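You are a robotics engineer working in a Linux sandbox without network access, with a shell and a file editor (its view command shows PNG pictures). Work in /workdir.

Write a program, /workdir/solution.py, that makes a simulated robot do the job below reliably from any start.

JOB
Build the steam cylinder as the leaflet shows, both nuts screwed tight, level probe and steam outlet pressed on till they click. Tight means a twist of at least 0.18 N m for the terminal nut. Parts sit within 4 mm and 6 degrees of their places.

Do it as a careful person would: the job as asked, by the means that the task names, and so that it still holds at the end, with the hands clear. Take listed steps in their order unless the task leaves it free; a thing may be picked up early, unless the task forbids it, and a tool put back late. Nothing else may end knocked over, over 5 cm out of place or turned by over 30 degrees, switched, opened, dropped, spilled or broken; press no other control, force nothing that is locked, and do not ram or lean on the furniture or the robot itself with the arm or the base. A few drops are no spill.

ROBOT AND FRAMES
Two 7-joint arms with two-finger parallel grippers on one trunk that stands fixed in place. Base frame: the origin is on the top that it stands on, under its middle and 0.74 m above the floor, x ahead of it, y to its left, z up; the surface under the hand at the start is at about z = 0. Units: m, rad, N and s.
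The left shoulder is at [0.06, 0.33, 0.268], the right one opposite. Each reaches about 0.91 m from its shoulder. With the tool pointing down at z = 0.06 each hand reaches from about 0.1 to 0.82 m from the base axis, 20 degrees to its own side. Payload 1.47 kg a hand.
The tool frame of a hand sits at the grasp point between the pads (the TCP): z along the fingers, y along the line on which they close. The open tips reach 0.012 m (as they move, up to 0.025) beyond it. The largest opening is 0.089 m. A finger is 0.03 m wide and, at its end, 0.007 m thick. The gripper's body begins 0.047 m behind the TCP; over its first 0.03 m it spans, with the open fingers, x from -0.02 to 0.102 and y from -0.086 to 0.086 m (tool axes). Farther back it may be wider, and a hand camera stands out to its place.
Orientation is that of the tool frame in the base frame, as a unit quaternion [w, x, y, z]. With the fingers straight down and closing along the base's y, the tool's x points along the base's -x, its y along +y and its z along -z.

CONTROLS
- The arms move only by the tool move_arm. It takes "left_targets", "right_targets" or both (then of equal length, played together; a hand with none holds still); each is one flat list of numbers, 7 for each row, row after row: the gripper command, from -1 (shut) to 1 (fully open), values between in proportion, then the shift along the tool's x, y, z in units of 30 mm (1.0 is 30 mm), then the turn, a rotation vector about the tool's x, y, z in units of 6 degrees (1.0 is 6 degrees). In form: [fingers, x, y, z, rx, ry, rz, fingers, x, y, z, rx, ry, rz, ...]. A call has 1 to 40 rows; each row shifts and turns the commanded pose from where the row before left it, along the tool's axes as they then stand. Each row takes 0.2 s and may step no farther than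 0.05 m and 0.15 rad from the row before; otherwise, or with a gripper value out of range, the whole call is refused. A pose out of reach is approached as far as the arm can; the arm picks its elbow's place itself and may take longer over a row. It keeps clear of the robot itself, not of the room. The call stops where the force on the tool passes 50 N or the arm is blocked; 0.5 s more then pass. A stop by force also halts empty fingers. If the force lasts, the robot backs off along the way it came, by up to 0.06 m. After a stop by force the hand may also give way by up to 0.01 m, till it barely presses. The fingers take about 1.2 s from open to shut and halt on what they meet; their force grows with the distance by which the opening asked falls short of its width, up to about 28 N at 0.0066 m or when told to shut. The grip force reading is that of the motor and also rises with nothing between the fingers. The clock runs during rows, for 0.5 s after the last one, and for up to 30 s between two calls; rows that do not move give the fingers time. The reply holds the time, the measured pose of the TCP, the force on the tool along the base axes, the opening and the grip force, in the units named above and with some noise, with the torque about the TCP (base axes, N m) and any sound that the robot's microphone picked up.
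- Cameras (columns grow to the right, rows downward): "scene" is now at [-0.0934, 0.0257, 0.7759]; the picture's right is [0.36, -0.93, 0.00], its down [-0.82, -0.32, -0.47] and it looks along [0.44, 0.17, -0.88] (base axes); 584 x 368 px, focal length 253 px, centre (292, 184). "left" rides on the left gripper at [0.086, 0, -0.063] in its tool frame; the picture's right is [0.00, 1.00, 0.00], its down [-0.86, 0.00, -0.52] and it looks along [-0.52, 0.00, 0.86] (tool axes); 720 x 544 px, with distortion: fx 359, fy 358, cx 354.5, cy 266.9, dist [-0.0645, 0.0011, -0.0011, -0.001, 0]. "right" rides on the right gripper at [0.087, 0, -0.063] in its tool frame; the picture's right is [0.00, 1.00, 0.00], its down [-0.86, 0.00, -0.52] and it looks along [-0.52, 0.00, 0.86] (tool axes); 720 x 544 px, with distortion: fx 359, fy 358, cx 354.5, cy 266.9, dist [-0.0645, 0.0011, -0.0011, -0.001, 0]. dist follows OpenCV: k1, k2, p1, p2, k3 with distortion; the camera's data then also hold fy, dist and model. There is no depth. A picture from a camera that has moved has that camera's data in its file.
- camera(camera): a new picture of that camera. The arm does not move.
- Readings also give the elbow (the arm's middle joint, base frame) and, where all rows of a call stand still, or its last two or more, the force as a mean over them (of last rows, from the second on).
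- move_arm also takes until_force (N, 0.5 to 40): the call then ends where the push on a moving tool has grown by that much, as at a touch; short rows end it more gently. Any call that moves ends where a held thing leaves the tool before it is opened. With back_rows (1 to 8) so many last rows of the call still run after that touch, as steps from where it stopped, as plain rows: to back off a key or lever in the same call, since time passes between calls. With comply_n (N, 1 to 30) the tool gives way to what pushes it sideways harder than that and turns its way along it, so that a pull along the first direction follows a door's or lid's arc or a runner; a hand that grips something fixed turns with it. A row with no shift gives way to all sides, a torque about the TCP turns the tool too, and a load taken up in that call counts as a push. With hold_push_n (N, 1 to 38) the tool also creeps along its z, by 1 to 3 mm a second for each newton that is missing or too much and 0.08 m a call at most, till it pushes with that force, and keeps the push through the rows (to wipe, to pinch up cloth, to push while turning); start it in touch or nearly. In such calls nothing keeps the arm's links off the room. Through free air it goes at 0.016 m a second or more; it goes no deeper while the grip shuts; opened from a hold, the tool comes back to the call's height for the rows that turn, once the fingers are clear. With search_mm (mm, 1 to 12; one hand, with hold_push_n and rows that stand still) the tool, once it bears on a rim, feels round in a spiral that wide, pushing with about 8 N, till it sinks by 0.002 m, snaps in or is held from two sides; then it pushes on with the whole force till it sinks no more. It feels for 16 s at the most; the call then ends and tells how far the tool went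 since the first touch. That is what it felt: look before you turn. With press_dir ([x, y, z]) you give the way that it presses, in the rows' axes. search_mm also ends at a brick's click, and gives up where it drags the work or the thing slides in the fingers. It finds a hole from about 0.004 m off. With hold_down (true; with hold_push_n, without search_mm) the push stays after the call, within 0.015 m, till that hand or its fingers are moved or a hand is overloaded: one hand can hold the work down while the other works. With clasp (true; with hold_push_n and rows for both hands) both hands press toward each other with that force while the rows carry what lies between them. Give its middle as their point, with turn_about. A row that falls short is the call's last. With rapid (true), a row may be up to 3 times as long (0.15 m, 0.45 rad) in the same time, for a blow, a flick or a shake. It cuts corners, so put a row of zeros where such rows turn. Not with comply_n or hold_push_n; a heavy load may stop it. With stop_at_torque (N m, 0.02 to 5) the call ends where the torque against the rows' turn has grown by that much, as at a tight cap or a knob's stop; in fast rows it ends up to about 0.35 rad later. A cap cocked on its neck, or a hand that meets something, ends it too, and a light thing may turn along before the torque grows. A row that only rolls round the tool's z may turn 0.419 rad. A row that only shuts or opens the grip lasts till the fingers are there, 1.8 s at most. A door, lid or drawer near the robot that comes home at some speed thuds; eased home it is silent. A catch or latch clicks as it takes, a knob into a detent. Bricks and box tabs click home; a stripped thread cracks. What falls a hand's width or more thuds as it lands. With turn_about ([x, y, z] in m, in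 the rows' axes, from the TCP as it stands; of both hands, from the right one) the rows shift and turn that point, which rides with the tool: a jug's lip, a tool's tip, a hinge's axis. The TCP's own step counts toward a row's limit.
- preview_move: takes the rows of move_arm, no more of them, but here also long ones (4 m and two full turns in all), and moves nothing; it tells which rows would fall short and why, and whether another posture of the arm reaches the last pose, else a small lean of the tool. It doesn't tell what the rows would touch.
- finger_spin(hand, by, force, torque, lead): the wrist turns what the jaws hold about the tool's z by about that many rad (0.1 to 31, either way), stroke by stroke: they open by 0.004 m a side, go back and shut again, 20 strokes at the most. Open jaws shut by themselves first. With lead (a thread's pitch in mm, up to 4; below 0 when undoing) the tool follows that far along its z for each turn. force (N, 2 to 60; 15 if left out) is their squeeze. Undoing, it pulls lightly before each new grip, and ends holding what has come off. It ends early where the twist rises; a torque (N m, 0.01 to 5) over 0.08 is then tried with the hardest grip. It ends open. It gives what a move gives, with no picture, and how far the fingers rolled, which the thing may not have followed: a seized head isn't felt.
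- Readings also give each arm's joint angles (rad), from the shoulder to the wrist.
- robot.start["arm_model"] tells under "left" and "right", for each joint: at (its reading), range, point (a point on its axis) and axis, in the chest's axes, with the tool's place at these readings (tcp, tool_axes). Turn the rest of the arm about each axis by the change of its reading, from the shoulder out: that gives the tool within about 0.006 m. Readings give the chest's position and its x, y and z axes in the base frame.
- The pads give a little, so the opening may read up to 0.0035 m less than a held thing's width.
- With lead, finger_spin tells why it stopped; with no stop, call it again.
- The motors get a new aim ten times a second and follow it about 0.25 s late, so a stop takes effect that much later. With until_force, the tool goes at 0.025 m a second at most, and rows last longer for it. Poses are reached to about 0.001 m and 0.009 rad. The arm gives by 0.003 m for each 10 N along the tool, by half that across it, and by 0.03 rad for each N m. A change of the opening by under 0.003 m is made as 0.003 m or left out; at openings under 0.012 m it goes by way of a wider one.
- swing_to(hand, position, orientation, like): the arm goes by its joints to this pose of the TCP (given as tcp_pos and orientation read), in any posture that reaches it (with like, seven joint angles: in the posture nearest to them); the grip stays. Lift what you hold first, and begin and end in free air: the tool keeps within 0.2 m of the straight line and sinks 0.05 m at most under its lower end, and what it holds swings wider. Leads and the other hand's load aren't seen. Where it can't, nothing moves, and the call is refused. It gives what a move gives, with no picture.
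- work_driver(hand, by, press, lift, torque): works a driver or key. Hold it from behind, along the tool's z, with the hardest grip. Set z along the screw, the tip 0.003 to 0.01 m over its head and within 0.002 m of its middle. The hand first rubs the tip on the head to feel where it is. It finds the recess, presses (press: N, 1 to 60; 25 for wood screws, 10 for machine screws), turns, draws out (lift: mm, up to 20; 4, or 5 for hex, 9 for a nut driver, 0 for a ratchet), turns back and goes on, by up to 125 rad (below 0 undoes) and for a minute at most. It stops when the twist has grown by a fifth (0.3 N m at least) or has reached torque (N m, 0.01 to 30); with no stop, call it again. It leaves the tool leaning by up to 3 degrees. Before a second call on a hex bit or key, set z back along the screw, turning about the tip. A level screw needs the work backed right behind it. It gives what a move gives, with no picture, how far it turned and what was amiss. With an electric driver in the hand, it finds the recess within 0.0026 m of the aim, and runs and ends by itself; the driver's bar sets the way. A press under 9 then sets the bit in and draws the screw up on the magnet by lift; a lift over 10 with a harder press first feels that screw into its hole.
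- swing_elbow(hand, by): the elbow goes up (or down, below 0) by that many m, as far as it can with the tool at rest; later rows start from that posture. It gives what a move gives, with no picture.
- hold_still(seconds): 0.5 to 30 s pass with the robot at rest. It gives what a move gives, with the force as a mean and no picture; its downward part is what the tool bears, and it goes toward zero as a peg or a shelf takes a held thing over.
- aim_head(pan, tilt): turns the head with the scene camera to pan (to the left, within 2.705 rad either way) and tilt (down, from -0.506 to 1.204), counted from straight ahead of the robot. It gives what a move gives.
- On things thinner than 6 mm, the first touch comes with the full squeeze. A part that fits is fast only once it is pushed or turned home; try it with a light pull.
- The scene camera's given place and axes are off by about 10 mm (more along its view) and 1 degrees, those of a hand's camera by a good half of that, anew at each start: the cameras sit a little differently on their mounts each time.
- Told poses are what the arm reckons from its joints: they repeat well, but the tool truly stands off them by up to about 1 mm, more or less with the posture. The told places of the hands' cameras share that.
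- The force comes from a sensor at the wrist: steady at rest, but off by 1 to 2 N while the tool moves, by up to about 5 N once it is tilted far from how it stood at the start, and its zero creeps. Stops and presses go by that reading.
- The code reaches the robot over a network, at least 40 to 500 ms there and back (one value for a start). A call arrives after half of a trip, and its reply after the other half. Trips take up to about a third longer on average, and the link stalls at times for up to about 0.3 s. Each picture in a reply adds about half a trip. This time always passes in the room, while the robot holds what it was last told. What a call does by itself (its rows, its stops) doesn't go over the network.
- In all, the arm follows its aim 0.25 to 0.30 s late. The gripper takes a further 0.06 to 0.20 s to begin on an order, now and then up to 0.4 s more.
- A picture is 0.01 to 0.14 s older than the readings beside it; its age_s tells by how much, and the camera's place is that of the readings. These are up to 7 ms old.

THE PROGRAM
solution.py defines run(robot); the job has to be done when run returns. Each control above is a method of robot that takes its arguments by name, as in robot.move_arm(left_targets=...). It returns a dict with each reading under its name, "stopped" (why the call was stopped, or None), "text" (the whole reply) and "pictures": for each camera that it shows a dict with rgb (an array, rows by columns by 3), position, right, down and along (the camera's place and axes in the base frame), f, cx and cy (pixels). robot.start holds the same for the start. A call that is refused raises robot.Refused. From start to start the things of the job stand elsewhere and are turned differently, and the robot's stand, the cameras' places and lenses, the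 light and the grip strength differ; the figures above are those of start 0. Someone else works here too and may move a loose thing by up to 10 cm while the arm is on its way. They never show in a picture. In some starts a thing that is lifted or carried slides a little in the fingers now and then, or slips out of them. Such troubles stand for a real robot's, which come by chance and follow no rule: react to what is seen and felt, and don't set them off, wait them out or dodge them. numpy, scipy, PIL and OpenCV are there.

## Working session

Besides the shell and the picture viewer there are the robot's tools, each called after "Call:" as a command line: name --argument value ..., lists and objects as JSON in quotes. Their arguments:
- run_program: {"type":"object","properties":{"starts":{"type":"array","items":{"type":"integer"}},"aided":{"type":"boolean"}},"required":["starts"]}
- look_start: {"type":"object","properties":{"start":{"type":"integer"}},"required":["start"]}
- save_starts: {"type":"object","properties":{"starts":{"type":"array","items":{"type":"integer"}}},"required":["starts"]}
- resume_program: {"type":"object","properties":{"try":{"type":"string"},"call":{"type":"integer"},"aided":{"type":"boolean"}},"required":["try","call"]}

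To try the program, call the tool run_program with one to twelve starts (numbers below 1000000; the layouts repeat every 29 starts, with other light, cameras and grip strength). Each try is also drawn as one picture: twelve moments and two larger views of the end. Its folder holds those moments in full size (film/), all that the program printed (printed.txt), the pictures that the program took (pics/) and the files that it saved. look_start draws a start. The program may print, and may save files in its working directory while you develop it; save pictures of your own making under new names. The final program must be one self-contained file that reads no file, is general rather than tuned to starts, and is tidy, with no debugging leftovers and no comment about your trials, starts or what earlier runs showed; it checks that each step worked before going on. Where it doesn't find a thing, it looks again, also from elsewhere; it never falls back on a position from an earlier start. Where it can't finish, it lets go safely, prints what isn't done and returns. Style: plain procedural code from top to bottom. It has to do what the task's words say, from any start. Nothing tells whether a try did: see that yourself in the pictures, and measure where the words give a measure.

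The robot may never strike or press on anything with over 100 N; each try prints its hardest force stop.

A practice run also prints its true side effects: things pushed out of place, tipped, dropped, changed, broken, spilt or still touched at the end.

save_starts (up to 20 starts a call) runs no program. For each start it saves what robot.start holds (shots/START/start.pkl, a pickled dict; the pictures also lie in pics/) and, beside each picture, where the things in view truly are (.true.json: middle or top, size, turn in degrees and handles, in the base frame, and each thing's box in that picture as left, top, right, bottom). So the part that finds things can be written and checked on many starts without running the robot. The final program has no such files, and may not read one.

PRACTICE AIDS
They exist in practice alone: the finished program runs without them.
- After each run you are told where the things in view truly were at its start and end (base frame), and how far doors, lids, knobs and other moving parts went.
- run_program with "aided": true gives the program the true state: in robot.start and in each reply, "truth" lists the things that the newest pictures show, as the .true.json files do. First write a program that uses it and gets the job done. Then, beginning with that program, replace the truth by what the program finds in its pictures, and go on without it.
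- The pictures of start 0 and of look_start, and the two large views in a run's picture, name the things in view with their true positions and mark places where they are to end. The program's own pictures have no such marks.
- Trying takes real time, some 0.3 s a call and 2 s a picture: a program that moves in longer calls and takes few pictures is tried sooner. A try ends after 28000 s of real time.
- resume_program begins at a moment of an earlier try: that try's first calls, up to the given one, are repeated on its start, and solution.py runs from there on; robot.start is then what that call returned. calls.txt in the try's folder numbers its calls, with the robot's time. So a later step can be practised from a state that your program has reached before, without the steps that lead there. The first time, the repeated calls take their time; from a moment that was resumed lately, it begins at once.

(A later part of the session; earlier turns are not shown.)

Call:
run_program --starts '[213,214,215,222,231,204,207,228,210,219,230,220]' --aided true

```text
start 213: the program ran to its end; ended at 1479 s after 882 calls; force stops 0; side effects: none; picture: runs/031_start213/film.png
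truly, at the start (base frame, m): tall strainer middle [0.499, -0.017, 0.066], turned -151.0 degrees; electrode middle [0.43, -0.082, 0.092], turned -90.0 degrees; electrode middle [0.43, -0.147, 0.092], turned -90.0 degrees; spacer bar middle [0.225, 0.08, 0.027], turned -90.0 degrees; rim gasket middle [0.27, 0.27, 0.025], turned -90.0 degrees; cylinder lid middle [0.44, 0.27, 0.024], turned -90.0 degrees; sealing washer middle [0.32, -0.08, 0.024], turned -90.0 degrees; sealing washer middle [0.32, -0.14, 0.024], turned -90.0 degrees; terminal nut middle [0.279, -0.235, 0.019], turned -163.0 degrees; terminal nut middle [0.307, -0.037, 0.019], turned -61.0 degrees; level probe middle [0.216, -0.294, 0.02], turned -2.0 degrees; steam outlet middle [0.132, -0.134, 0.015], turned -177.0 degrees; cylinder shell middle [0.355, 0.08, 0.081], turned -90.0 degrees; cylinder kit board middle [0.355, 0.08, 0.024], turned -90.0 degrees; blue work t-shirt middle [0.358, -0.458, 0.048], its own corners (two of the hem, then the upper outer ends) [[0.349, -0.365, 0.009], [0.377, -0.469, 0.006], [0.228, -0.378, 0.016], [0.417, -0.389, 0.005]], the middle of its top edge [0.325, -0.567, 0.009], 12% lying open; cylinder leaflet middle [0.639, 0.303, 0.133], turned -89.0 degrees
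truly, at the end (base frame, m): electrode middle [0.355, 0.03, 0.104], turned -90.0 degrees; electrode middle [0.354, 0.13, 0.104], turned -90.0 degrees; cylinder lid middle [0.354, 0.08, 0.154], turned -90.0 degrees; sealing washer middle [0.354, 0.13, 0.164], turned -54.0 degrees; sealing washer middle [0.355, 0.03, 0.164], turned -106.0 degrees; terminal nut middle [0.355, 0.03, 0.174], turned -135.0 degrees; terminal nut middle [0.354, 0.13, 0.174], turned 140.0 degrees; level probe middle [0.306, 0.08, 0.151], turned 47.0 degrees; steam outlet middle [0.354, 0.08, 0.173], turned -27.0 degrees; blue work t-shirt middle [0.358, -0.458, 0.048], its own corners (two of the hem, then the upper outer ends) [[0.349, -0.365, 0.009], [0.377, -0.469, 0.006], [0.228, -0.378, 0.016], [0.417, -0.389, 0.005]], the middle of its top edge [0.325, -0.567, 0.009], 12% lying open; white laundry tote middle [0.335, -0.466, 0.038], turned -180.0 degrees; yellow plug middle [0.224, 0.585, 0.007], turned -90.0 degrees; yellow plug middle [0.224, 0.609, 0.007], turned -90.0 degrees; red lead middle [0.381, 0.55, 0.003]; yellow lead middle [0.381, 0.598, 0.003]; green lead middle [0.381, 0.644, 0.003]
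Setback: the outlet cannot be brought to its place in this grip
The steam cylinder is built.

start 214: the program ran to its end; ended at 1769 s after 1007 calls; force stops 0; side effects: none; picture: runs/031_start214/film.png
truly, at the start (base frame, m): tall strainer middle [0.52, -0.15, 0.066], turned -167.0 degrees; electrode middle [0.43, -0.082, 0.092], turned -90.0 degrees; electrode middle [0.43, -0.147, 0.092], turned -90.0 degrees; spacer bar middle [0.225, 0.08, 0.027], turned -90.0 degrees; rim gasket middle [0.27, 0.27, 0.025], turned -90.0 degrees; cylinder lid middle [0.44, 0.27, 0.024], turned -90.0 degrees; sealing washer middle [0.32, -0.08, 0.024], turned -90.0 degrees; sealing washer middle [0.32, -0.14, 0.024], turned -90.0 degrees; terminal nut middle [0.177, -0.273, 0.012], turned -62.0 degrees; terminal nut middle [0.207, -0.063, 0.019], turned -117.0 degrees; level probe middle [0.254, -0.308, 0.02], turned 15.0 degrees; steam outlet middle [0.245, -0.247, 0.027], turned 143.0 degrees; cylinder shell middle [0.355, 0.08, 0.081], turned -90.0 degrees; cylinder kit board middle [0.355, 0.08, 0.024], turned -90.0 degrees; cylinder leaflet middle [0.637, 0.295, 0.133], turned -90.0 degrees; blue work t-shirt middle [0.358, -0.458, 0.048], its own corners (two of the hem, then the upper outer ends) [[0.349, -0.365, 0.009], [0.377, -0.468, 0.006], [0.228, -0.377, 0.016], [0.417, -0.389, 0.005]], the middle of its top edge [0.326, -0.567, 0.009], 12% lying open
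truly, at the end (base frame, m): electrode middle [0.355, 0.03, 0.104], turned -90.0 degrees; electrode middle [0.355, 0.13, 0.104], turned -91.0 degrees; cylinder lid middle [0.356, 0.08, 0.154], turned -90.0 degrees; sealing washer middle [0.355, 0.03, 0.164], turned -64.0 degrees; sealing washer middle [0.355, 0.13, 0.164], turned -69.0 degrees; terminal nut middle [0.355, 0.03, 0.174], turned -23.0 degrees; terminal nut middle [0.355, 0.13, 0.174], turned -90.0 degrees; level probe middle [0.308, 0.08, 0.15], turned 46.0 degrees; steam outlet middle [0.356, 0.08, 0.173], turned -29.0 degrees; blue work t-shirt middle [0.358, -0.458, 0.048], its own corners (two of the hem, then the upper outer ends) [[0.349, -0.365, 0.009], [0.377, -0.468, 0.006], [0.228, -0.377, 0.016], [0.417, -0.389, 0.005]], the middle of its top edge [0.326, -0.567, 0.009], 12% lying open; white laundry tote middle [0.335, -0.466, 0.038], turned -180.0 degrees; red lead middle [0.381, 0.551, 0.003]; yellow lead middle [0.381, 0.598, 0.003]; green lead middle [0.381, 0.645, 0.003]; blue lead middle [0.381, 0.691, 0.003]
Setback: the right hand was stopped: stopped in row 8 (right hand): the held thing left the tool; the commanded pose is now the measured one
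Setback: the fingers missed the nut
Setback: the right hand was stopped: stopped (right hand): the held thing left the tool; the commanded pose is now the measured one
The steam cylinder is built.

start 215: the program ran to its end; ended at 1472 s after 855 calls; force stops 0; side effects: none; picture: runs/031_start215/film.png
truly, at the start (base frame, m): tall strainer middle [0.51, 0.066, 0.066], turned 45.0 degrees; electrode middle [0.43, 0.018, 0.092], turned -90.0 degrees; electrode middle [0.43, -0.047, 0.092], turned -90.0 degrees; spacer bar middle [0.225, 0.18, 0.027], turned -90.0 degrees; rim gasket middle [0.27, 0.37, 0.025], turned -90.0 degrees; cylinder lid middle [0.44, 0.37, 0.024], turned -90.0 degrees; sealing washer middle [0.32, 0.02, 0.024], turned -90.0 degrees; sealing washer middle [0.32, -0.04, 0.024], turned -90.0 degrees; terminal nut middle [0.274, -0.203, 0.019], turned 162.0 degrees; terminal nut middle [0.15, -0.161, 0.007], turned -91.0 degrees; level probe middle [0.301, -0.075, 0.02], turned 1.0 degrees; steam outlet middle [0.246, -0.057, 0.027], turned 89.0 degrees; cylinder shell middle [0.355, 0.18, 0.081], turned -90.0 degrees; cylinder kit board middle [0.355, 0.18, 0.024], turned -90.0 degrees; cylinder leaflet middle [0.637, 0.395, 0.133], turned -90.0 degrees; blue work t-shirt middle [0.358, -0.358, 0.048], its own corners (two of the hem, then the upper outer ends) [[0.349, -0.265, 0.009], [0.377, -0.368, 0.006], [0.228, -0.277, 0.016], [0.417, -0.289, 0.005]], the middle of its top edge [0.326, -0.467, 0.009], 12% lying open
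truly, at the end (base frame, m): electrode middle [0.355, 0.13, 0.104], turned -91.0 degrees; electrode middle [0.355, 0.23, 0.104], turned -91.0 degrees; rim gasket middle [0.356, 0.18, 0.14], turned -123.0 degrees; cylinder lid middle [0.356, 0.18, 0.154], turned -90.0 degrees; sealing washer middle [0.355, 0.13, 0.164], turned -82.0 degrees; sealing washer middle [0.356, 0.23, 0.164], turned -54.0 degrees; terminal nut middle [0.355, 0.23, 0.174], turned -178.0 degrees; terminal nut middle [0.355, 0.13, 0.174], turned 144.0 degrees; level probe middle [0.308, 0.18, 0.151], turned 86.0 degrees; steam outlet middle [0.356, 0.18, 0.173], turned -107.0 degrees; blue work t-shirt middle [0.358, -0.358, 0.048], its own corners (two of the hem, then the upper outer ends) [[0.349, -0.265, 0.009], [0.377, -0.368, 0.006], [0.228, -0.277, 0.016], [0.417, -0.289, 0.005]], the middle of its top edge [0.326, -0.467, 0.009], 12% lying open; white laundry tote middle [0.335, -0.366, 0.038], turned -180.0 degrees; red lead middle [0.381, 0.651, 0.003]; yellow lead middle [0.381, 0.698, 0.003]; green lead middle [0.381, 0.745, 0.003]; blue lead middle [0.381, 0.791, 0.003]
The steam cylinder is built.

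start 222: the program ran to its end; ended at 1436 s after 803 calls; force stops 0; side effects: none; picture: runs/031_start222/film.png
truly, at the start (base frame, m): tall strainer middle [0.443, -0.182, 0.066], turned 93.0 degrees; electrode middle [0.43, 0.018, 0.092], turned -90.0 degrees; electrode middle [0.43, -0.047, 0.092], turned -90.0 degrees; spacer bar middle [0.225, 0.18, 0.027], turned -90.0 degrees; rim gasket middle [0.27, 0.37, 0.025], turned -90.0 degrees; cylinder lid middle [0.44, 0.37, 0.024], turned -90.0 degrees; sealing washer middle [0.32, 0.02, 0.024], turned -90.0 degrees; sealing washer middle [0.32, -0.04, 0.024], turned -90.0 degrees; terminal nut middle [0.24, 0.037, 0.019], turned -47.0 degrees; terminal nut middle [0.177, 0.236, 0.012], turned -41.0 degrees; level probe middle [0.312, -0.079, 0.02], turned 58.0 degrees; steam outlet middle [0.298, -0.218, 0.027], turned -40.0 degrees; cylinder leaflet middle [0.643, 0.434, 0.133], turned -89.0 degrees; cylinder shell middle [0.355, 0.18, 0.081], turned -90.0 degrees; cylinder kit board middle [0.355, 0.18, 0.024], turned -90.0 degrees; red lead middle [0.381, 0.65, 0.003]
truly, at the end (base frame, m): electrode middle [0.354, 0.23, 0.104], turned -90.0 degrees; electrode middle [0.355, 0.13, 0.104], turned -91.0 degrees; rim gasket middle [0.355, 0.181, 0.14], turned -130.0 degrees; cylinder lid middle [0.355, 0.18, 0.154], turned -89.0 degrees; sealing washer middle [0.356, 0.13, 0.164], turned -83.0 degrees; sealing washer middle [0.355, 0.23, 0.164], turned -82.0 degrees; terminal nut middle [0.354, 0.23, 0.174], turned -66.0 degrees; terminal nut middle [0.355, 0.13, 0.174], turned -124.0 degrees; level probe middle [0.307, 0.18, 0.15], turned -19.0 degrees; steam outlet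 middle [0.355, 0.18, 0.173], turned -98.0 degrees; blue work t-shirt middle [0.358, -0.358, 0.048], its own corners (two of the hem, then the upper outer ends) [[0.349, -0.265, 0.009], [0.377, -0.369, 0.006], [0.228, -0.278, 0.016], [0.417, -0.289, 0.005]], the middle of its top edge [0.325, -0.467, 0.009], 12% lying open; white laundry tote middle [0.335, -0.366, 0.038], turned -180.0 degrees; red lead middle [0.381, 0.65, 0.003]; yellow lead middle [0.381, 0.698, 0.003]; green lead middle [0.381, 0.744, 0.003]; blue lead middle [0.381, 0.791, 0.003]
The steam cylinder is built.

start 231: the program ran to its end; ended at 1448 s after 825 calls; force stops 0; side effects: none; picture: runs/031_start231/film.png
truly, at the start (base frame, m): tall strainer middle [0.495, -0.104, 0.066], turned 37.0 degrees; electrode middle [0.43, 0.018, 0.092], turned -90.0 degrees; electrode middle [0.43, -0.047, 0.092], turned -90.0 degrees; spacer bar middle [0.225, 0.18, 0.027], turned -90.0 degrees; rim gasket middle [0.27, 0.37, 0.025], turned -90.0 degrees; cylinder lid middle [0.44, 0.37, 0.024], turned -90.0 degrees; sealing washer middle [0.32, 0.02, 0.024], turned -90.0 degrees; sealing washer middle [0.32, -0.04, 0.024], turned -90.0 degrees; terminal nut middle [0.256, -0.016, 0.019], turned 21.0 degrees; terminal nut middle [0.176, -0.15, 0.013], turned 89.0 degrees; level probe middle [0.261, -0.124, 0.02], turned 26.0 degrees; steam outlet middle [0.274, -0.206, 0.027], turned 4.0 degrees; cylinder shell middle [0.355, 0.18, 0.081], turned -90.0 degrees; cylinder kit board middle [0.355, 0.18, 0.024], turned -90.0 degrees; blue work t-shirt middle [0.358, -0.358, 0.048], its own corners (two of the hem, then the upper outer ends) [[0.349, -0.265, 0.009],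 [0.377, -0.368, 0.006], [0.228, -0.277, 0.016], [0.417, -0.289, 0.005]], the middle of its top edge [0.326, -0.467, 0.009], 12% lying open; white laundry tote middle [0.335, -0.366, 0.038], turned -180.0 degrees
truly, at the end (base frame, m): electrode middle [0.355, 0.13, 0.104], turned -91.0 degrees; electrode middle [0.355, 0.229, 0.104], turned -90.0 degrees; rim gasket middle [0.356, 0.179, 0.14], turned -126.0 degrees; cylinder lid middle [0.355, 0.18, 0.154], turned -90.0 degrees; sealing washer middle [0.355, 0.13, 0.164], turned -67.0 degrees; terminal nut middle [0.355, 0.229, 0.174], turned 68.0 degrees; terminal nut middle [0.355, 0.13, 0.174], turned -115.0 degrees; level probe middle [0.307, 0.179, 0.151], turned 94.0 degrees; steam outlet middle [0.355, 0.18, 0.173], turned -94.0 degrees; blue work t-shirt middle [0.358, -0.358, 0.048], its own corners (two of the hem, then the upper outer ends) [[0.349, -0.265, 0.009], [0.377, -0.368, 0.006], [0.228, -0.277, 0.016], [0.417, -0.289, 0.005]], the middle of its top edge [0.326, -0.467, 0.009], 12% lying open; white laundry tote middle [0.335, -0.366, 0.038], turned -180.0 degrees; red lead middle [0.381, 0.651, 0.003]; yellow lead middle [0.381, 0.698, 0.003]; green lead middle [0.381, 0.745, 0.003]; blue lead middle [0.381, 0.791, 0.003]; cylinder leaflet middle [0.645, 0.448, 0.133], turned -91.0 degrees
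The steam cylinder is built.

start 204: the program ran to its end; ended at 1450 s after 838 calls; force stops 0; side effects: none; picture: runs/031_start204/film.png
truly, at the start (base frame, m): tall strainer middle [0.459, 0.012, 0.066], turned 2.0 degrees; electrode middle [0.43, -0.032, 0.092], turned -90.0 degrees; electrode middle [0.43, -0.097, 0.092], turned -90.0 degrees; spacer bar middle [0.225, 0.13, 0.027], turned -90.0 degrees; rim gasket middle [0.27, 0.32, 0.025], turned -90.0 degrees; cylinder lid middle [0.44, 0.32, 0.024], turned -90.0 degrees; sealing washer middle [0.32, -0.03, 0.024], turned -90.0 degrees; sealing washer middle [0.32, -0.09, 0.024], turned -90.0 degrees; terminal nut middle [0.286, -0.208, 0.019], turned -99.0 degrees; terminal nut middle [0.174, 0.098, 0.013], turned 75.0 degrees; level probe middle [0.291, -0.264, 0.02], turned 64.0 degrees; steam outlet middle [0.195, -0.13, 0.027], turned -143.0 degrees; cylinder shell middle [0.355, 0.13, 0.081], turned -90.0 degrees; cylinder kit board middle [0.355, 0.13, 0.024], turned -90.0 degrees; blue work t-shirt middle [0.358, -0.408, 0.048], its own corners (two of the hem, then the upper outer ends) [[0.349, -0.315, 0.009], [0.377, -0.418, 0.006], [0.228, -0.327, 0.016], [0.417, -0.339, 0.005]], the middle of its top edge [0.326, -0.517, 0.009], 12% lying open
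truly, at the end (base frame, m): electrode middle [0.355, 0.08, 0.104], turned -90.0 degrees; electrode middle [0.354, 0.18, 0.104], turned -90.0 degrees; rim gasket middle [0.356, 0.13, 0.14], turned -87.0 degrees; cylinder lid middle [0.355, 0.13, 0.154], turned -90.0 degrees; sealing washer middle [0.355, 0.181, 0.164], turned -71.0 degrees; sealing washer middle [0.355, 0.08, 0.164], turned -80.0 degrees; terminal nut middle [0.354, 0.18, 0.174], turned -60.0 degrees; terminal nut middle [0.355, 0.08, 0.174], turned 40.0 degrees; level probe middle [0.307, 0.13, 0.15], turned 83.0 degrees; steam outlet middle [0.355, 0.13, 0.173], turned 15.0 degrees; blue work t-shirt middle [0.358, -0.408, 0.048], its own corners (two of the hem, then the upper outer ends) [[0.349, -0.315, 0.009], [0.377, -0.418, 0.006], [0.228, -0.327, 0.016], [0.417, -0.339, 0.005]], the middle of its top edge [0.326, -0.517, 0.009], 12% lying open; white laundry tote middle [0.335, -0.416, 0.038], turned -180.0 degrees; red lead middle [0.381, 0.601, 0.003]; yellow lead middle [0.381, 0.648, 0.003]; green lead middle [0.381, 0.695, 0.003]; blue lead middle [0.381, 0.741, 0.003]
The steam cylinder is built.

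start 207: the program ran to its end; ended at 1447 s after 834 calls; force stops 0; side effects: none; picture: runs/031_start207/film.png
truly, at the start (base frame, m): tall strainer middle [0.5, -0.022, 0.066], turned -155.0 degrees; electrode middle [0.43, 0.068, 0.092], turned -90.0 degrees; electrode middle [0.43, 0.003, 0.092], turned -90.0 degrees; spacer bar middle [0.225, 0.23, 0.027], turned -90.0 degrees; rim gasket middle [0.27, 0.42, 0.025], turned -90.0 degrees; cylinder lid middle [0.44, 0.42, 0.024], turned -90.0 degrees; sealing washer middle [0.32, 0.07, 0.024], turned -90.0 degrees; sealing washer middle [0.32, 0.01, 0.024], turned -90.0 degrees; terminal nut middle [0.212, 0.108, 0.019], turned -131.0 degrees; terminal nut middle [0.157, 0.004, 0.007], turned -44.0 degrees; level probe middle [0.295, -0.097, 0.02], turned 86.0 degrees; steam outlet middle [0.198, -0.057, 0.027], turned 62.0 degrees; cylinder shell middle [0.355, 0.23, 0.081], turned -90.0 degrees; cylinder kit board middle [0.355, 0.23, 0.024], turned -90.0 degrees; cylinder leaflet middle [0.644, 0.403, 0.133], turned -89.0 degrees; blue work t-shirt middle [0.358, -0.308, 0.048], its own corners (two of the hem, then the upper outer ends) [[0.349, -0.215, 0.009], [0.377, -0.318, 0.006], [0.228, -0.227, 0.016], [0.417, -0.239, 0.005]], the middle of its top edge [0.326, -0.417, 0.009], 12% lying open
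truly, at the end (base frame, m): electrode middle [0.356, 0.18, 0.104], turned -91.0 degrees; electrode middle [0.355, 0.281, 0.104], turned -90.0 degrees; rim gasket middle [0.356, 0.23, 0.14], turned -131.0 degrees; cylinder lid middle [0.356, 0.23, 0.154], turned -89.0 degrees; sealing washer middle [0.355, 0.28, 0.164], turned -37.0 degrees; terminal nut middle [0.356, 0.18, 0.174], turned -151.0 degrees; terminal nut middle [0.355, 0.281, 0.174], turned 40.0 degrees; level probe middle [0.308, 0.23, 0.151], turned -15.0 degrees; steam outlet middle [0.356, 0.23, 0.173], turned -107.0 degrees; blue work t-shirt middle [0.358, -0.308, 0.048], its own corners (two of the hem, then the upper outer ends) [[0.349, -0.215, 0.009], [0.377, -0.318, 0.006], [0.228, -0.227, 0.016], [0.417, -0.239, 0.005]], the middle of its top edge [0.326, -0.417, 0.009], 12% lying open; red plug middle [0.224, 0.688, 0.007], turned -90.0 degrees; red plug middle [0.224, 0.712, 0.007], turned -90.0 degrees; red lead middle [0.381, 0.701, 0.003]; white laundry tote middle [0.335, -0.316, 0.038], turned -180.0 degrees; yellow plug middle [0.224, 0.735, 0.007], turned -90.0 degrees; yellow lead middle [0.381, 0.748, 0.003]
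The steam cylinder is built.

start 228: the program ran to its end; ended at 1729 s after 788 calls; force stops 0; side effects: none; picture: runs/031_start228/film.png
truly, at the start (base frame, m): tall strainer middle [0.473, -0.093, 0.066], turned -70.0 degrees; electrode middle [0.43, 0.018, 0.092], turned -90.0 degrees; electrode middle [0.43, -0.047, 0.092], turned -90.0 degrees; spacer bar middle [0.225, 0.18, 0.027], turned -90.0 degrees; rim gasket middle [0.27, 0.37, 0.025], turned -90.0 degrees; cylinder lid middle [0.449, 0.392, 0.024], turned -179.0 degrees; sealing washer middle [0.32, 0.02, 0.024], turned -90.0 degrees; sealing washer middle [0.32, -0.04, 0.024], turned -90.0 degrees; terminal nut middle [0.176, -0.115, 0.013], turned 94.0 degrees; terminal nut middle [0.249, -0.09, 0.019], turned -73.0 degrees; level probe middle [0.211, -0.032, 0.02], turned 0.0 degrees; steam outlet middle [0.26, 0.051, 0.027], turned -124.0 degrees; cylinder shell middle [0.355, 0.18, 0.081], turned -90.0 degrees; cylinder kit board middle [0.355, 0.18, 0.024], turned -90.0 degrees; blue work t-shirt middle [0.358, -0.358, 0.048], its own corners (two of the hem, then the upper outer ends) [[0.349, -0.265, 0.009], [0.377, -0.369, 0.006], [0.228, -0.278, 0.016], [0.417, -0.289, 0.005]], the middle of its top edge [0.325, -0.467, 0.009], 12% lying open; white laundry tote middle [0.335, -0.366, 0.038], turned -180.0 degrees
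truly, at the end (base frame, m): electrode middle [0.355, 0.23, 0.104], turned -91.0 degrees; electrode middle [0.355, 0.13, 0.104], turned -91.0 degrees; rim gasket middle [0.355, 0.181, 0.14], turned -125.0 degrees; cylinder lid middle [0.355, 0.18, 0.154], turned -89.0 degrees; sealing washer middle [0.355, 0.13, 0.164], turned -80.0 degrees; terminal nut middle [0.355, 0.13, 0.174], turned -86.0 degrees; terminal nut middle [0.355, 0.23, 0.174], turned -27.0 degrees; level probe middle [0.307, 0.179, 0.151], turned 121.0 degrees; steam outlet middle [0.355, 0.18, 0.173], turned -102.0 degrees; blue work t-shirt middle [0.358, -0.358, 0.048], its own corners (two of the hem, then the upper outer ends) [[0.349, -0.265, 0.009], [0.377, -0.369, 0.006], [0.228, -0.278, 0.016], [0.417, -0.289, 0.005]], the middle of its top edge [0.325, -0.467, 0.009], 12% lying open; white laundry tote middle [0.335, -0.366, 0.038], turned -180.0 degrees; red lead middle [0.381, 0.65, 0.003]; yellow lead middle [0.381, 0.698, 0.003]; green lead middle [0.381, 0.744, 0.003]; blue lead middle [0.381, 0.791, 0.003]; cylinder leaflet middle [0.637, 0.395, 0.133], turned -90.0 degrees
Setback: the right hand was stopped: stopped (right hand): the held thing left the tool; the commanded pose is now the measured one
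The steam cylinder is built.

start 210: the program ran to its end; ended at 1621 s after 931 calls; force stops 0; side effects: none; picture: runs/031_start210/film.png
truly, at the start (base frame, m): tall strainer middle [0.581, 0.075, 0.015], turned -89.0 degrees; electrode middle [0.43, 0.018, 0.092], turned -90.0 degrees; electrode middle [0.43, -0.047, 0.092], turned -90.0 degrees; spacer bar middle [0.225, 0.18, 0.027], turned -90.0 degrees; rim gasket middle [0.27, 0.37, 0.025], turned -90.0 degrees; cylinder lid middle [0.44, 0.37, 0.024], turned -90.0 degrees; sealing washer middle [0.32, 0.02, 0.024], turned -90.0 degrees; sealing washer middle [0.32, -0.04, 0.024], turned -90.0 degrees; terminal nut middle [0.222, -0.161, 0.019], turned -97.0 degrees; terminal nut middle [0.283, -0.173, 0.019], turned -112.0 degrees; level probe middle [0.337, -0.078, 0.02], turned -61.0 degrees; steam outlet middle [0.225, 0.017, 0.027], turned -81.0 degrees; cylinder shell middle [0.355, 0.18, 0.081], turned -90.0 degrees; cylinder kit board middle [0.355, 0.18, 0.024], turned -90.0 degrees; cylinder leaflet middle [0.641, 0.367, 0.133], turned -91.0 degrees; blue work t-shirt middle [0.358, -0.358, 0.048], its own corners (two of the hem, then the upper outer ends) [[0.349, -0.265, 0.009], [0.377, -0.369, 0.006], [0.228, -0.278, 0.016], [0.417, -0.289, 0.005]], the middle of its top edge [0.325, -0.467, 0.009], 12% lying open
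truly, at the end (base frame, m): electrode middle [0.355, 0.23, 0.104], turned -91.0 degrees; electrode middle [0.355, 0.13, 0.104], turned -91.0 degrees; rim gasket middle [0.356, 0.18, 0.14], turned -125.0 degrees; cylinder lid middle [0.356, 0.18, 0.154], turned -90.0 degrees; sealing washer middle [0.356, 0.13, 0.164], turned -65.0 degrees; sealing washer middle [0.355, 0.23, 0.164], turned -77.0 degrees; terminal nut middle [0.355, 0.13, 0.174], turned -49.0 degrees; terminal nut middle [0.355, 0.23, 0.174], turned -75.0 degrees; level probe middle [0.308, 0.179, 0.151], turned 125.0 degrees; steam outlet middle [0.356, 0.18, 0.173], turned 34.0 degrees; blue work t-shirt middle [0.358, -0.358, 0.048], its own corners (two of the hem, then the upper outer ends) [[0.349, -0.265, 0.009], [0.377, -0.369, 0.006], [0.228, -0.278, 0.016], [0.417, -0.289, 0.005]], the middle of its top edge [0.325, -0.467, 0.009], 12% lying open; white laundry tote middle [0.335, -0.366, 0.038], turned -180.0 degrees; red lead middle [0.381, 0.65, 0.003]; yellow lead middle [0.381, 0.698, 0.003]; green lead middle [0.381, 0.744, 0.003]; blue lead middle [0.381, 0.791, 0.003]
Setback: the right hand was stopped: stopped in row 8 (right hand): the held thing left the tool; the commanded pose is now the measured one
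The steam cylinder is built.

start 219: the program ran to its end; ended at 1515 s after 878 calls; force stops 0; side effects: none; picture: runs/031_start219/film.png
truly, at the start (base frame, m): tall strainer middle [0.465, -0.207, 0.066], turned 148.0 degrees; electrode middle [0.43, -0.032, 0.092], turned -90.0 degrees; electrode middle [0.43, -0.097, 0.092], turned -90.0 degrees; spacer bar middle [0.225, 0.13, 0.027], turned -90.0 degrees; rim gasket middle [0.27, 0.32, 0.025], turned -90.0 degrees; cylinder lid middle [0.44, 0.32, 0.024], turned -90.0 degrees; sealing washer middle [0.32, -0.03, 0.024], turned -90.0 degrees; sealing washer middle [0.32, -0.09, 0.024], turned -90.0 degrees; terminal nut middle [0.293, 0.019, 0.019], turned -169.0 degrees; terminal nut middle [0.296, -0.222, 0.019], turned 105.0 degrees; level probe middle [0.181, -0.085, 0.014], turned -125.0 degrees; steam outlet middle [0.118, -0.053, 0.015], turned 81.0 degrees; cylinder shell middle [0.355, 0.13, 0.081], turned -90.0 degrees; cylinder kit board middle [0.355, 0.13, 0.024], turned -90.0 degrees; cylinder leaflet middle [0.646, 0.357, 0.133], turned -89.0 degrees; blue work t-shirt middle [0.358, -0.408, 0.048], its own corners (two of the hem, then the upper outer ends) [[0.349, -0.315, 0.009], [0.377, -0.419, 0.006], [0.228, -0.328, 0.016], [0.417, -0.339, 0.005]], the middle of its top edge [0.325, -0.517, 0.009], 12% lying open
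truly, at the end (base frame, m): electrode middle [0.356, 0.08, 0.104], turned -91.0 degrees; electrode middle [0.355, 0.18, 0.104], turned -90.0 degrees; rim gasket middle [0.357, 0.13, 0.14], turned -92.0 degrees; cylinder lid middle [0.356, 0.129, 0.154], turned -90.0 degrees; sealing washer middle [0.356, 0.179, 0.164], turned -67.0 degrees; sealing washer middle [0.356, 0.079, 0.164], turned -79.0 degrees; terminal nut middle [0.356, 0.08, 0.174], turned 163.0 degrees; terminal nut middle [0.355, 0.18, 0.174], turned 148.0 degrees; level probe middle [0.308, 0.129, 0.15], turned -173.0 degrees; steam outlet middle [0.356, 0.129, 0.173], turned 77.0 degrees; blue work t-shirt middle [0.358, -0.408, 0.048], its own corners (two of the hem, then the upper outer ends) [[0.349, -0.315, 0.009], [0.377, -0.419, 0.006], [0.228, -0.328, 0.016], [0.417, -0.339, 0.005]], the middle of its top edge [0.325, -0.517, 0.009], 12% lying open; white laundry tote middle [0.335, -0.416, 0.038], turned -180.0 degrees; red lead middle [0.381, 0.6, 0.003]; yellow lead middle [0.381, 0.648, 0.003]; green lead middle [0.381, 0.694, 0.003]; blue lead middle [0.381, 0.741, 0.003]
Setback: the left hand was stopped: stopped in row 5 (left hand): the held thing left the tool; the commanded pose is now the measured one
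The steam cylinder is built.

start 230: the program ran to its end; ended at 1109 s after 582 calls; force stops 0; side effects: none; picture: runs/031_start230/film.png
truly, at the start (base frame, m): tall strainer middle [0.51, 0.058, 0.066], turned 158.0 degrees; electrode middle [0.43, 0.018, 0.092], turned -90.0 degrees; electrode middle [0.43, -0.047, 0.092], turned -90.0 degrees; spacer bar middle [0.225, 0.18, 0.027], turned -90.0 degrees; rim gasket middle [0.27, 0.37, 0.025], turned -90.0 degrees; cylinder lid middle [0.44, 0.37, 0.024], turned -90.0 degrees; sealing washer middle [0.32, 0.02, 0.024], turned -90.0 degrees; sealing washer middle [0.32, -0.04, 0.024], turned -90.0 degrees; terminal nut middle [0.227, -0.082, 0.019], turned -60.0 degrees; terminal nut middle [0.339, -0.176, 0.019], turned -55.0 degrees; level probe middle [0.163, -0.133, 0.008], turned 173.0 degrees; steam outlet middle [0.126, 0.051, 0.015], turned -13.0 degrees; cylinder shell middle [0.355, 0.18, 0.081], turned -90.0 degrees; cylinder kit board middle [0.355, 0.18, 0.024], turned -90.0 degrees; blue work t-shirt middle [0.358, -0.358, 0.048], its own corners (two of the hem, then the upper outer ends) [[0.349, -0.265, 0.009], [0.377, -0.369, 0.006], [0.228, -0.278, 0.016], [0.417, -0.289, 0.005]], the middle of its top edge [0.325, -0.467, 0.009], 12% lying open; cylinder leaflet middle [0.637, 0.395, 0.133], turned -90.0 degrees
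truly, at the end (base frame, m): tall strainer middle [0.355, 0.18, 0.078], turned 156.0 degrees; electrode middle [0.355, 0.228, 0.104], turned -90.0 degrees; electrode middle [0.355, 0.128, 0.104], turned -90.0 degrees; spacer bar middle [0.355, 0.178, 0.117], turned 90.0 degrees; rim gasket middle [0.381, 0.111, 0.116], turned -105.0 degrees; cylinder lid middle [0.44, 0.37, 0.024], turned -90.0 degrees; sealing washer middle [0.32, 0.02, 0.024], turned -90.0 degrees; sealing washer middle [0.32, -0.04, 0.024], turned -90.0 degrees; terminal nut middle [0.227, -0.082, 0.019], turned -60.0 degrees; terminal nut middle [0.339, -0.176, 0.019], turned -55.0 degrees; level probe middle [0.163, -0.133, 0.008], turned 173.0 degrees; steam outlet middle [0.126, 0.051, 0.015], turned -13.0 degrees; blue work t-shirt middle [0.358, -0.358, 0.048], its own corners (two of the hem, then the upper outer ends) [[0.349, -0.265, 0.009], [0.377, -0.369, 0.006], [0.228, -0.278, 0.016], [0.417, -0.289, 0.005]], the middle of its top edge [0.325, -0.467, 0.009], 12% lying open; red plug middle [0.224, 0.638, 0.007], turned -90.0 degrees; white laundry tote middle [0.335, -0.366, 0.038], turned -180.0 degrees; red plug middle [0.224, 0.662, 0.007], turned -90.0 degrees
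Setback: the bar has slipped
Setback: the left hand was stopped: stopped (left hand): the held thing left the tool; the commanded pose is now the measured one
Setback: the gasket was not found
Setback: the gasket was not found
Setback: the gasket was not found
Setback: the gasket was not found
Setback: the gasket was not found
Setback: the gasket was not found
Setback: the gasket was not found
Not done: gasket, lid, washer, washer, nut, nut, probe, outlet

start 220: the program ran to its end; ended at 1544 s after 807 calls; force stops 0; side effects: none; picture: runs/031_start220/film.png
truly, at the start (base frame, m): tall strainer middle [0.511, -0.081, 0.066], turned 153.0 degrees; electrode middle [0.43, -0.082, 0.092], turned -90.0 degrees; electrode middle [0.43, -0.147, 0.092], turned -90.0 degrees; spacer bar middle [0.225, 0.08, 0.027], turned -90.0 degrees; rim gasket middle [0.27, 0.27, 0.025], turned -90.0 degrees; cylinder lid middle [0.44, 0.27, 0.024], turned -90.0 degrees; sealing washer middle [0.32, -0.08, 0.024], turned -90.0 degrees; sealing washer middle [0.32, -0.14, 0.024], turned -90.0 degrees; terminal nut middle [0.296, -0.034, 0.019], turned 35.0 degrees; terminal nut middle [0.225, -0.021, 0.019], turned -122.0 degrees; level probe middle [0.17, -0.225, 0.008], turned 179.0 degrees; steam outlet middle [0.225, -0.15, 0.027], turned 117.0 degrees; cylinder shell middle [0.355, 0.08, 0.081], turned -90.0 degrees; cylinder kit board middle [0.355, 0.08, 0.024], turned -90.0 degrees; cylinder leaflet middle [0.637, 0.295, 0.133], turned -90.0 degrees; blue work t-shirt middle [0.358, -0.458, 0.048], its own corners (two of the hem, then the upper outer ends) [[0.349, -0.365, 0.009], [0.377, -0.468, 0.006], [0.228, -0.377, 0.016], [0.417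, -0.389, 0.005]], the middle of its top edge [0.326, -0.567, 0.009], 12% lying open
truly, at the end (base frame, m): electrode middle [0.355, 0.13, 0.104], turned -91.0 degrees; electrode middle [0.356, 0.03, 0.104], turned -91.0 degrees; rim gasket middle [0.357, 0.081, 0.14], turned -62.0 degrees; cylinder lid middle [0.356, 0.08, 0.154], turned -90.0 degrees; sealing washer middle [0.356, 0.03, 0.164], turned -65.0 degrees; sealing washer middle [0.356, 0.13, 0.164], turned -68.0 degrees; terminal nut middle [0.355, 0.13, 0.174], turned 136.0 degrees; terminal nut middle [0.356, 0.03, 0.174], turned -96.0 degrees; level probe middle [0.308, 0.08, 0.15], turned 157.0 degrees; steam outlet middle [0.356, 0.08, 0.173], turned -17.0 degrees; blue work t-shirt middle [0.358, -0.458, 0.048], its own corners (two of the hem, then the upper outer ends) [[0.349, -0.365, 0.009], [0.377, -0.468, 0.006], [0.228, -0.377, 0.016], [0.417, -0.389, 0.005]], the middle of its top edge [0.326, -0.567, 0.009], 12% lying open; white laundry tote middle [0.335, -0.466, 0.038], turned -180.0 degrees; red lead middle [0.381, 0.551, 0.003]; yellow lead middle [0.381, 0.598, 0.003]; green lead middle [0.381, 0.645, 0.003]; blue lead middle [0.381, 0.691, 0.003]
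Setback: no way was found to grip the probe
The steam cylinder is built.
```

```bash
cd /workdir; grep -n "STEP 3" -A62 runs/031_start230/log.txt | cut -c1-220 | head -75; ls runs/031_start230/film | head -20
```

```text
32: 292.7   32 #126 STEP 3 bar
33- 308.4   34 #133   identify v33,34 0.62 bar [225.0, 179.2, 27.6] t0.0 h0 ERR [0.0, -0.8, 0.6] true t0 y-90
34- 308.4   35 #133   grasp right y-90 l-30 [225.1, 122.3, 47.2] w 0.026 open 0.0400 pad [0.0, 0.0, 19.8]
35- 326.6   35 #140   follow v35 0.59 d [-1.2, -0.3, 0.0] bar [223.8, 179.0, 27.0] t0.0 h0 ERR [-1.2, -1.0, 0.0] true t0 y-90
36- 332.1   35 #142   lay down at [443.2, -180.2, 12.0] t0
37- 334.9   35 #143   DROP bar 2.8 s after pick at [223.9, 122.0, 47.2] now [224.3, 122.1, 98.5] move_arm False
38- 334.9   35 #143 PRINT Setback: the bar has slipped
39: 334.9   35 #143 STEP 3 bar
40- 354.3   36 #152   review v36,37 [355.1, 179.4, -0.1] 0.3 p[-0.2, 0.3] c[-0.2, 50.0] s[0.1, 49.7] c[-0.0, -48.3] s[-0.1, -47.3] [[0.355, 0.18, 0.081]]
41- 354.3   36 #152   seated v36,37 0.04 None
42- 396.2   44 #170   identify v42,43 0.61 bar [223.6, 179.9, 27.5] t0.0 h0 ERR [-0.4, -1.1, 0.5] true t0 y-90
43- 396.2   50 #170 stock 9 of 9 l[440, 370] t0 g[270, 371] t0 b[224, 180] t0 o[125, 45] t101 p[160, -151] t90 w[319, -41] t0 w[319, 19] t0 n[226, -83] t0 n[338, -177] t0
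44- 419.4   52 #178   identify v44,45 0.63 bar [223.5, 180.0, 27.5] t0.0 h0 ERR [-0.5, -1.0, 0.5] true t0 y-90
45- 419.4   53 #178   grasp right y-90 l-30 [223.8, 123.1, 47.2] w 0.026 open 0.0400 pad [0.0, 0.0, 19.8]
46- 437.8   53 #185   follow v46 0.58 d [-1.1, -0.3, 0.0] bar [222.4, 179.7, 27.0] t0.0 h0 ERR [-1.6, -1.3, 0.0] true t0 y-90
47- 443.5   53 #187   lay down at [443.2, -180.2, 12.0] t0
48- 458.2   54 #192   grip v47 0.43 d [0.6, 1.5, -1.1] [-0.0, 0.0, 0.0] w 0.026 bar [441.4, -180.4, 53.7] t0.2 h-0 ERR [-1.6, 0.6, 1.7] true t0 y90 PRIOR  [-0.1, 0.9, 0.1] 
49- 476.9   55 #201   identify v48,49 0.69 bar [443.2, -180.5, 17.8] t0.0 h-0 ERR [-1.8, -0.5, 0.8] true t0 y90
50- 476.9   55 #201   grasp right y-90 l0 [443.2, -180.5, 38.3] w 0.026 open 0.0400 pad [0.0, 0.0, 21.3]
51- 481.4   55 #204   follow v50 0.49 d [0.2, -0.5, 0.0] bar [443.4, -181.0, 17.0] t0.0 h-0 ERR [-1.6, -1.0, 0.0] true t0 y90
52- 499.5   56 #212   grip v51 0.43 d [0.0, -1.5, 0.9] [0.1, -0.0, 0.1] w 0.026 bar [353.7, 179.3, 208.7] t0.3 h-180 ERR [-1.3, -0.7, 0.7] true t0 y90 PRIOR  [0.2, -1.3, 1.4] 
53- 499.5   56 #212   review v51 [353.7, 179.3, 0.2] -0.0 p[-0.1, 0.1] c[-0.1, 50.0] s[-0.1, 50.0] c[-0.1, -48.5] s[-0.3, -47.5] [[0.355, 0.18, 0.081]]
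54- 506.8   56 #215   sink True dz -2.5 F [-0.2, -1.3, -1.6]
55- 509.3   56 #217   sink True dz -3.0 F [-0.4, -1.0, -1.6]
56- 513.0   56 #219   sink True dz 1.1 F [-0.3, -1.1, 4.6]
57- 531.6   56 #227   review v52,53 [355.2, 179.4, 0.0] 0.3 p[-0.1, 0.1] c[-0.1, 50.0] s[-0.1, 50.0] c[-0.1, -48.5] s[-0.3, -47.5] [[0.355, 0.18, 0.081]]
58- 531.6   56 #227   seated v52,53 0.66 dz 0.9 bar [355.7, 180.6, 117.9] t1.5 h0 ERR [-0.3, -0.4, 0.9] true t0 y90
59- 531.6   56 #227 STEP 4 gasket
60- 541.2   57 #232   identify v54,55 0.68 gasket [269.9, 369.7, 24.3] t0.1 h0 ERR [-0.1, -0.3, -0.7] true t0 y-90
61- 541.2   57 #232   grasp left y-225 l0 [320.1, 420.4, 48.3] w 0.008400000000000001 open 0.0224 pad [0.0, 0.0, 23.6]
62- 549.0   57 #235   follow v56 0.75 d [-1.0, -0.1, 0.0] gasket [268.9, 369.5, 24.6] t0.1 h0 ERR [-1.1, -0.5, -0.4] true t0 y-90
63- 561.2   58 #240   DROP gasket 6.7 s after pick at [319.1, 420.2, 48.3] now [426.8, 178.4, 286.8] swing_to True
64- 561.2   58 #240 PRINT Setback: the left hand was stopped: stopped (left hand): the held thing left the tool; the commanded pose is now the measured one
65- 561.2   58 #240 STEP 4 gasket
66- 572.6   58 #247   review v57,58 [355.1, 179.4, -0.0] 0.1 p[-0.1, 0.4] c[-0.1, 52.5] s[0.1, 52.6] c[-0.2, -49.2] s[-0.4, -48.8] [[0.355, 0.18, 0.081]]
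67- 572.6   58 #247   seated v57,58 0.11 None
68- 637.2   71 #277 stock 7 of 8 l[440, 370] t0 o[125, 45] t101 p[159, -151] t90 w[319, -41] t0 w[319, 19] t0 n[226, -83] t0 n[338, -177] t0
69- 637.2   71 #277 PRINT Setback: the gasket was not found
70- 637.2   71 #277 STEP 4 gasket
71- 650.3   72 #282   review v71,72 [355.3, 179.3, 0.0] 0.2 p[-0.2, -0.5] c[-0.2, 47.5] s[-0.3, 46.5] c[0.2, -52.7] s[2.4, -50.0] [[0.355, 0.18, 0.081]]
72- 650.3   72 #282   seated v71,72 0.12 None
73- 713.4   81 #311 stock 7 of 8 l[440, 370] t0 o[125, 45] t101 p[161, -152] t75 w[319, -41] t0 w[319, 19] t0 n[226, -83] t0 n[338, -177] t0
74- 713.4   81 #311 PRINT Setback: the gasket was not found
75- 713.4   81 #311 STEP 4 gasket
76- 726.1   82 #316   review v85,86 [354.9, 179.4, -0.0] 0.3 p[-0.2, -0.6] c[-0.0, 47.3] s[-0.2, 46.5] c[0.3, -52.8] s[2.1, -50.3] [[0.355, 0.18, 0.081]]
77- 726.1   82 #316   seated v85,86 0.11 None
78- 787.9   91 #345 stock 7 of 8 l[440, 370] t0 o[125, 44] t101 p[161, -152] t76 w[319, -41] t0 w[319, 19] t0 n[226, -82] t0 n[338, -177] t0
79- 787.9   91 #345 PRINT Setback: the gasket was not found
80- 787.9   91 #345 STEP 4 gasket
81- 801.4   91 #350   review v99,100 [355.0, 179.2, -0.0] 0.4 p[-0.2, -0.6] c[-0.1, 47.4] s[-0.1, 46.5] c[0.2, -52.9] s[2.2, -50.3] [[0.355, 0.18, 0.081]]
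82- 801.4   91 #350   seated v99,100 0.16 None
83- 819.3   97 #359   lead 0 v101,102,103,104 0.30 probe [161.4, -135.9, 7.8] t75.6 h-93 ERR [-1.6, -2.9, -0.2] true t90 y173
84- 836.1   98 #364   identify v105,106 0.46 probe [162.2, -133.5, 8.4] t90.0 h-98 ERR [-0.8, -0.5, 0.4] true t90 y173
85- 876.3  102 #385 stock 7 of 8 l[440, 370] t0 o[125, 44] t101 p[160, -150] t90 w[319, -41] t0 w[319, 19] t0 n[226, -83] t0 n[338, -177] t0
86- 876.3  102 #385 PRINT Setback: the gasket was not found
87- 876.3  102 #385 STEP 4 gasket
88- 888.8  103 #390   review v115,116 [355.0, 179.3, 0.0] 0.4 p[-0.1, -0.6] c[-0.0, 47.3] s[-0.1, 46.4] c[0.1, -52.8] s[2.1, -50.3] [[0.355, 0.18, 0.081]]
89- 888.8  103 #390   seated v115,116 0.12 None
90- 951.6  112 #419 stock 7 of 8 l[440, 370] t0 o[125, 45] t101 p[160, -151] t90 w[319, -41] t0 w[320, 19] t0 n[226, -83] t0 n[338, -177] t0
91- 951.6  112 #419 PRINT Setback: the gasket was not found
92- 951.6  112 #419 STEP 4 gasket
93- 964.2  113 #424   review v129,130 [355.1, 179.3, 0.2] 0.3 p[-0.3, -0.6] c[-0.1, 47.4] s[0.0, 46.5] c[0.1, -52.9] s[2.0, -50.2] [[0.355, 0.18, 0.081]]
94- 964.2  113 #424   seated v129,130 0.13 None
95-1025.2  122 #453 stock 7 of 8 l[440, 370] t0 o[125, 45] t101 p[161, -152] t77 w[319, -41] t0 w[320, 19] t0 n[226, -83] t0 n[338, -177] t0
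96-1025.2  122 #453 PRINT Setback: the gasket was not found
97-1025.2  122 #453 STEP 4 gasket
98-1037.8  123 #458   review v143,144 [355.1, 179.3, -0.1] 0.2 p[-0.1, -0.5] c[0.1, 47.3] s[0.1, 46.5] c[0.1, -53.0] s[4.0, -50.5] [[0.355, 0.18, 0.081]]
99-1037.8  123 #458   seated v143,144 0.13 None
100-1103.2  133 #487 stock 7 of 8 l[440, 370] t0 o[125, 44] t101 p[159, -150] t90 w[319, -41] t0 w[319, 19] t0 n[226, -83] t0 n[338, -176] t0
101-1103.2  133 #487 PRINT Setback: the gasket was not found
00_0s.png
01_41s.png
02_83s.png
03_144s.png
04_203s.png
05_286s.png
06_354s.png
07_492s.png
08_681s.png
09_845s.png
10_996s.png
11_1109s.png
```

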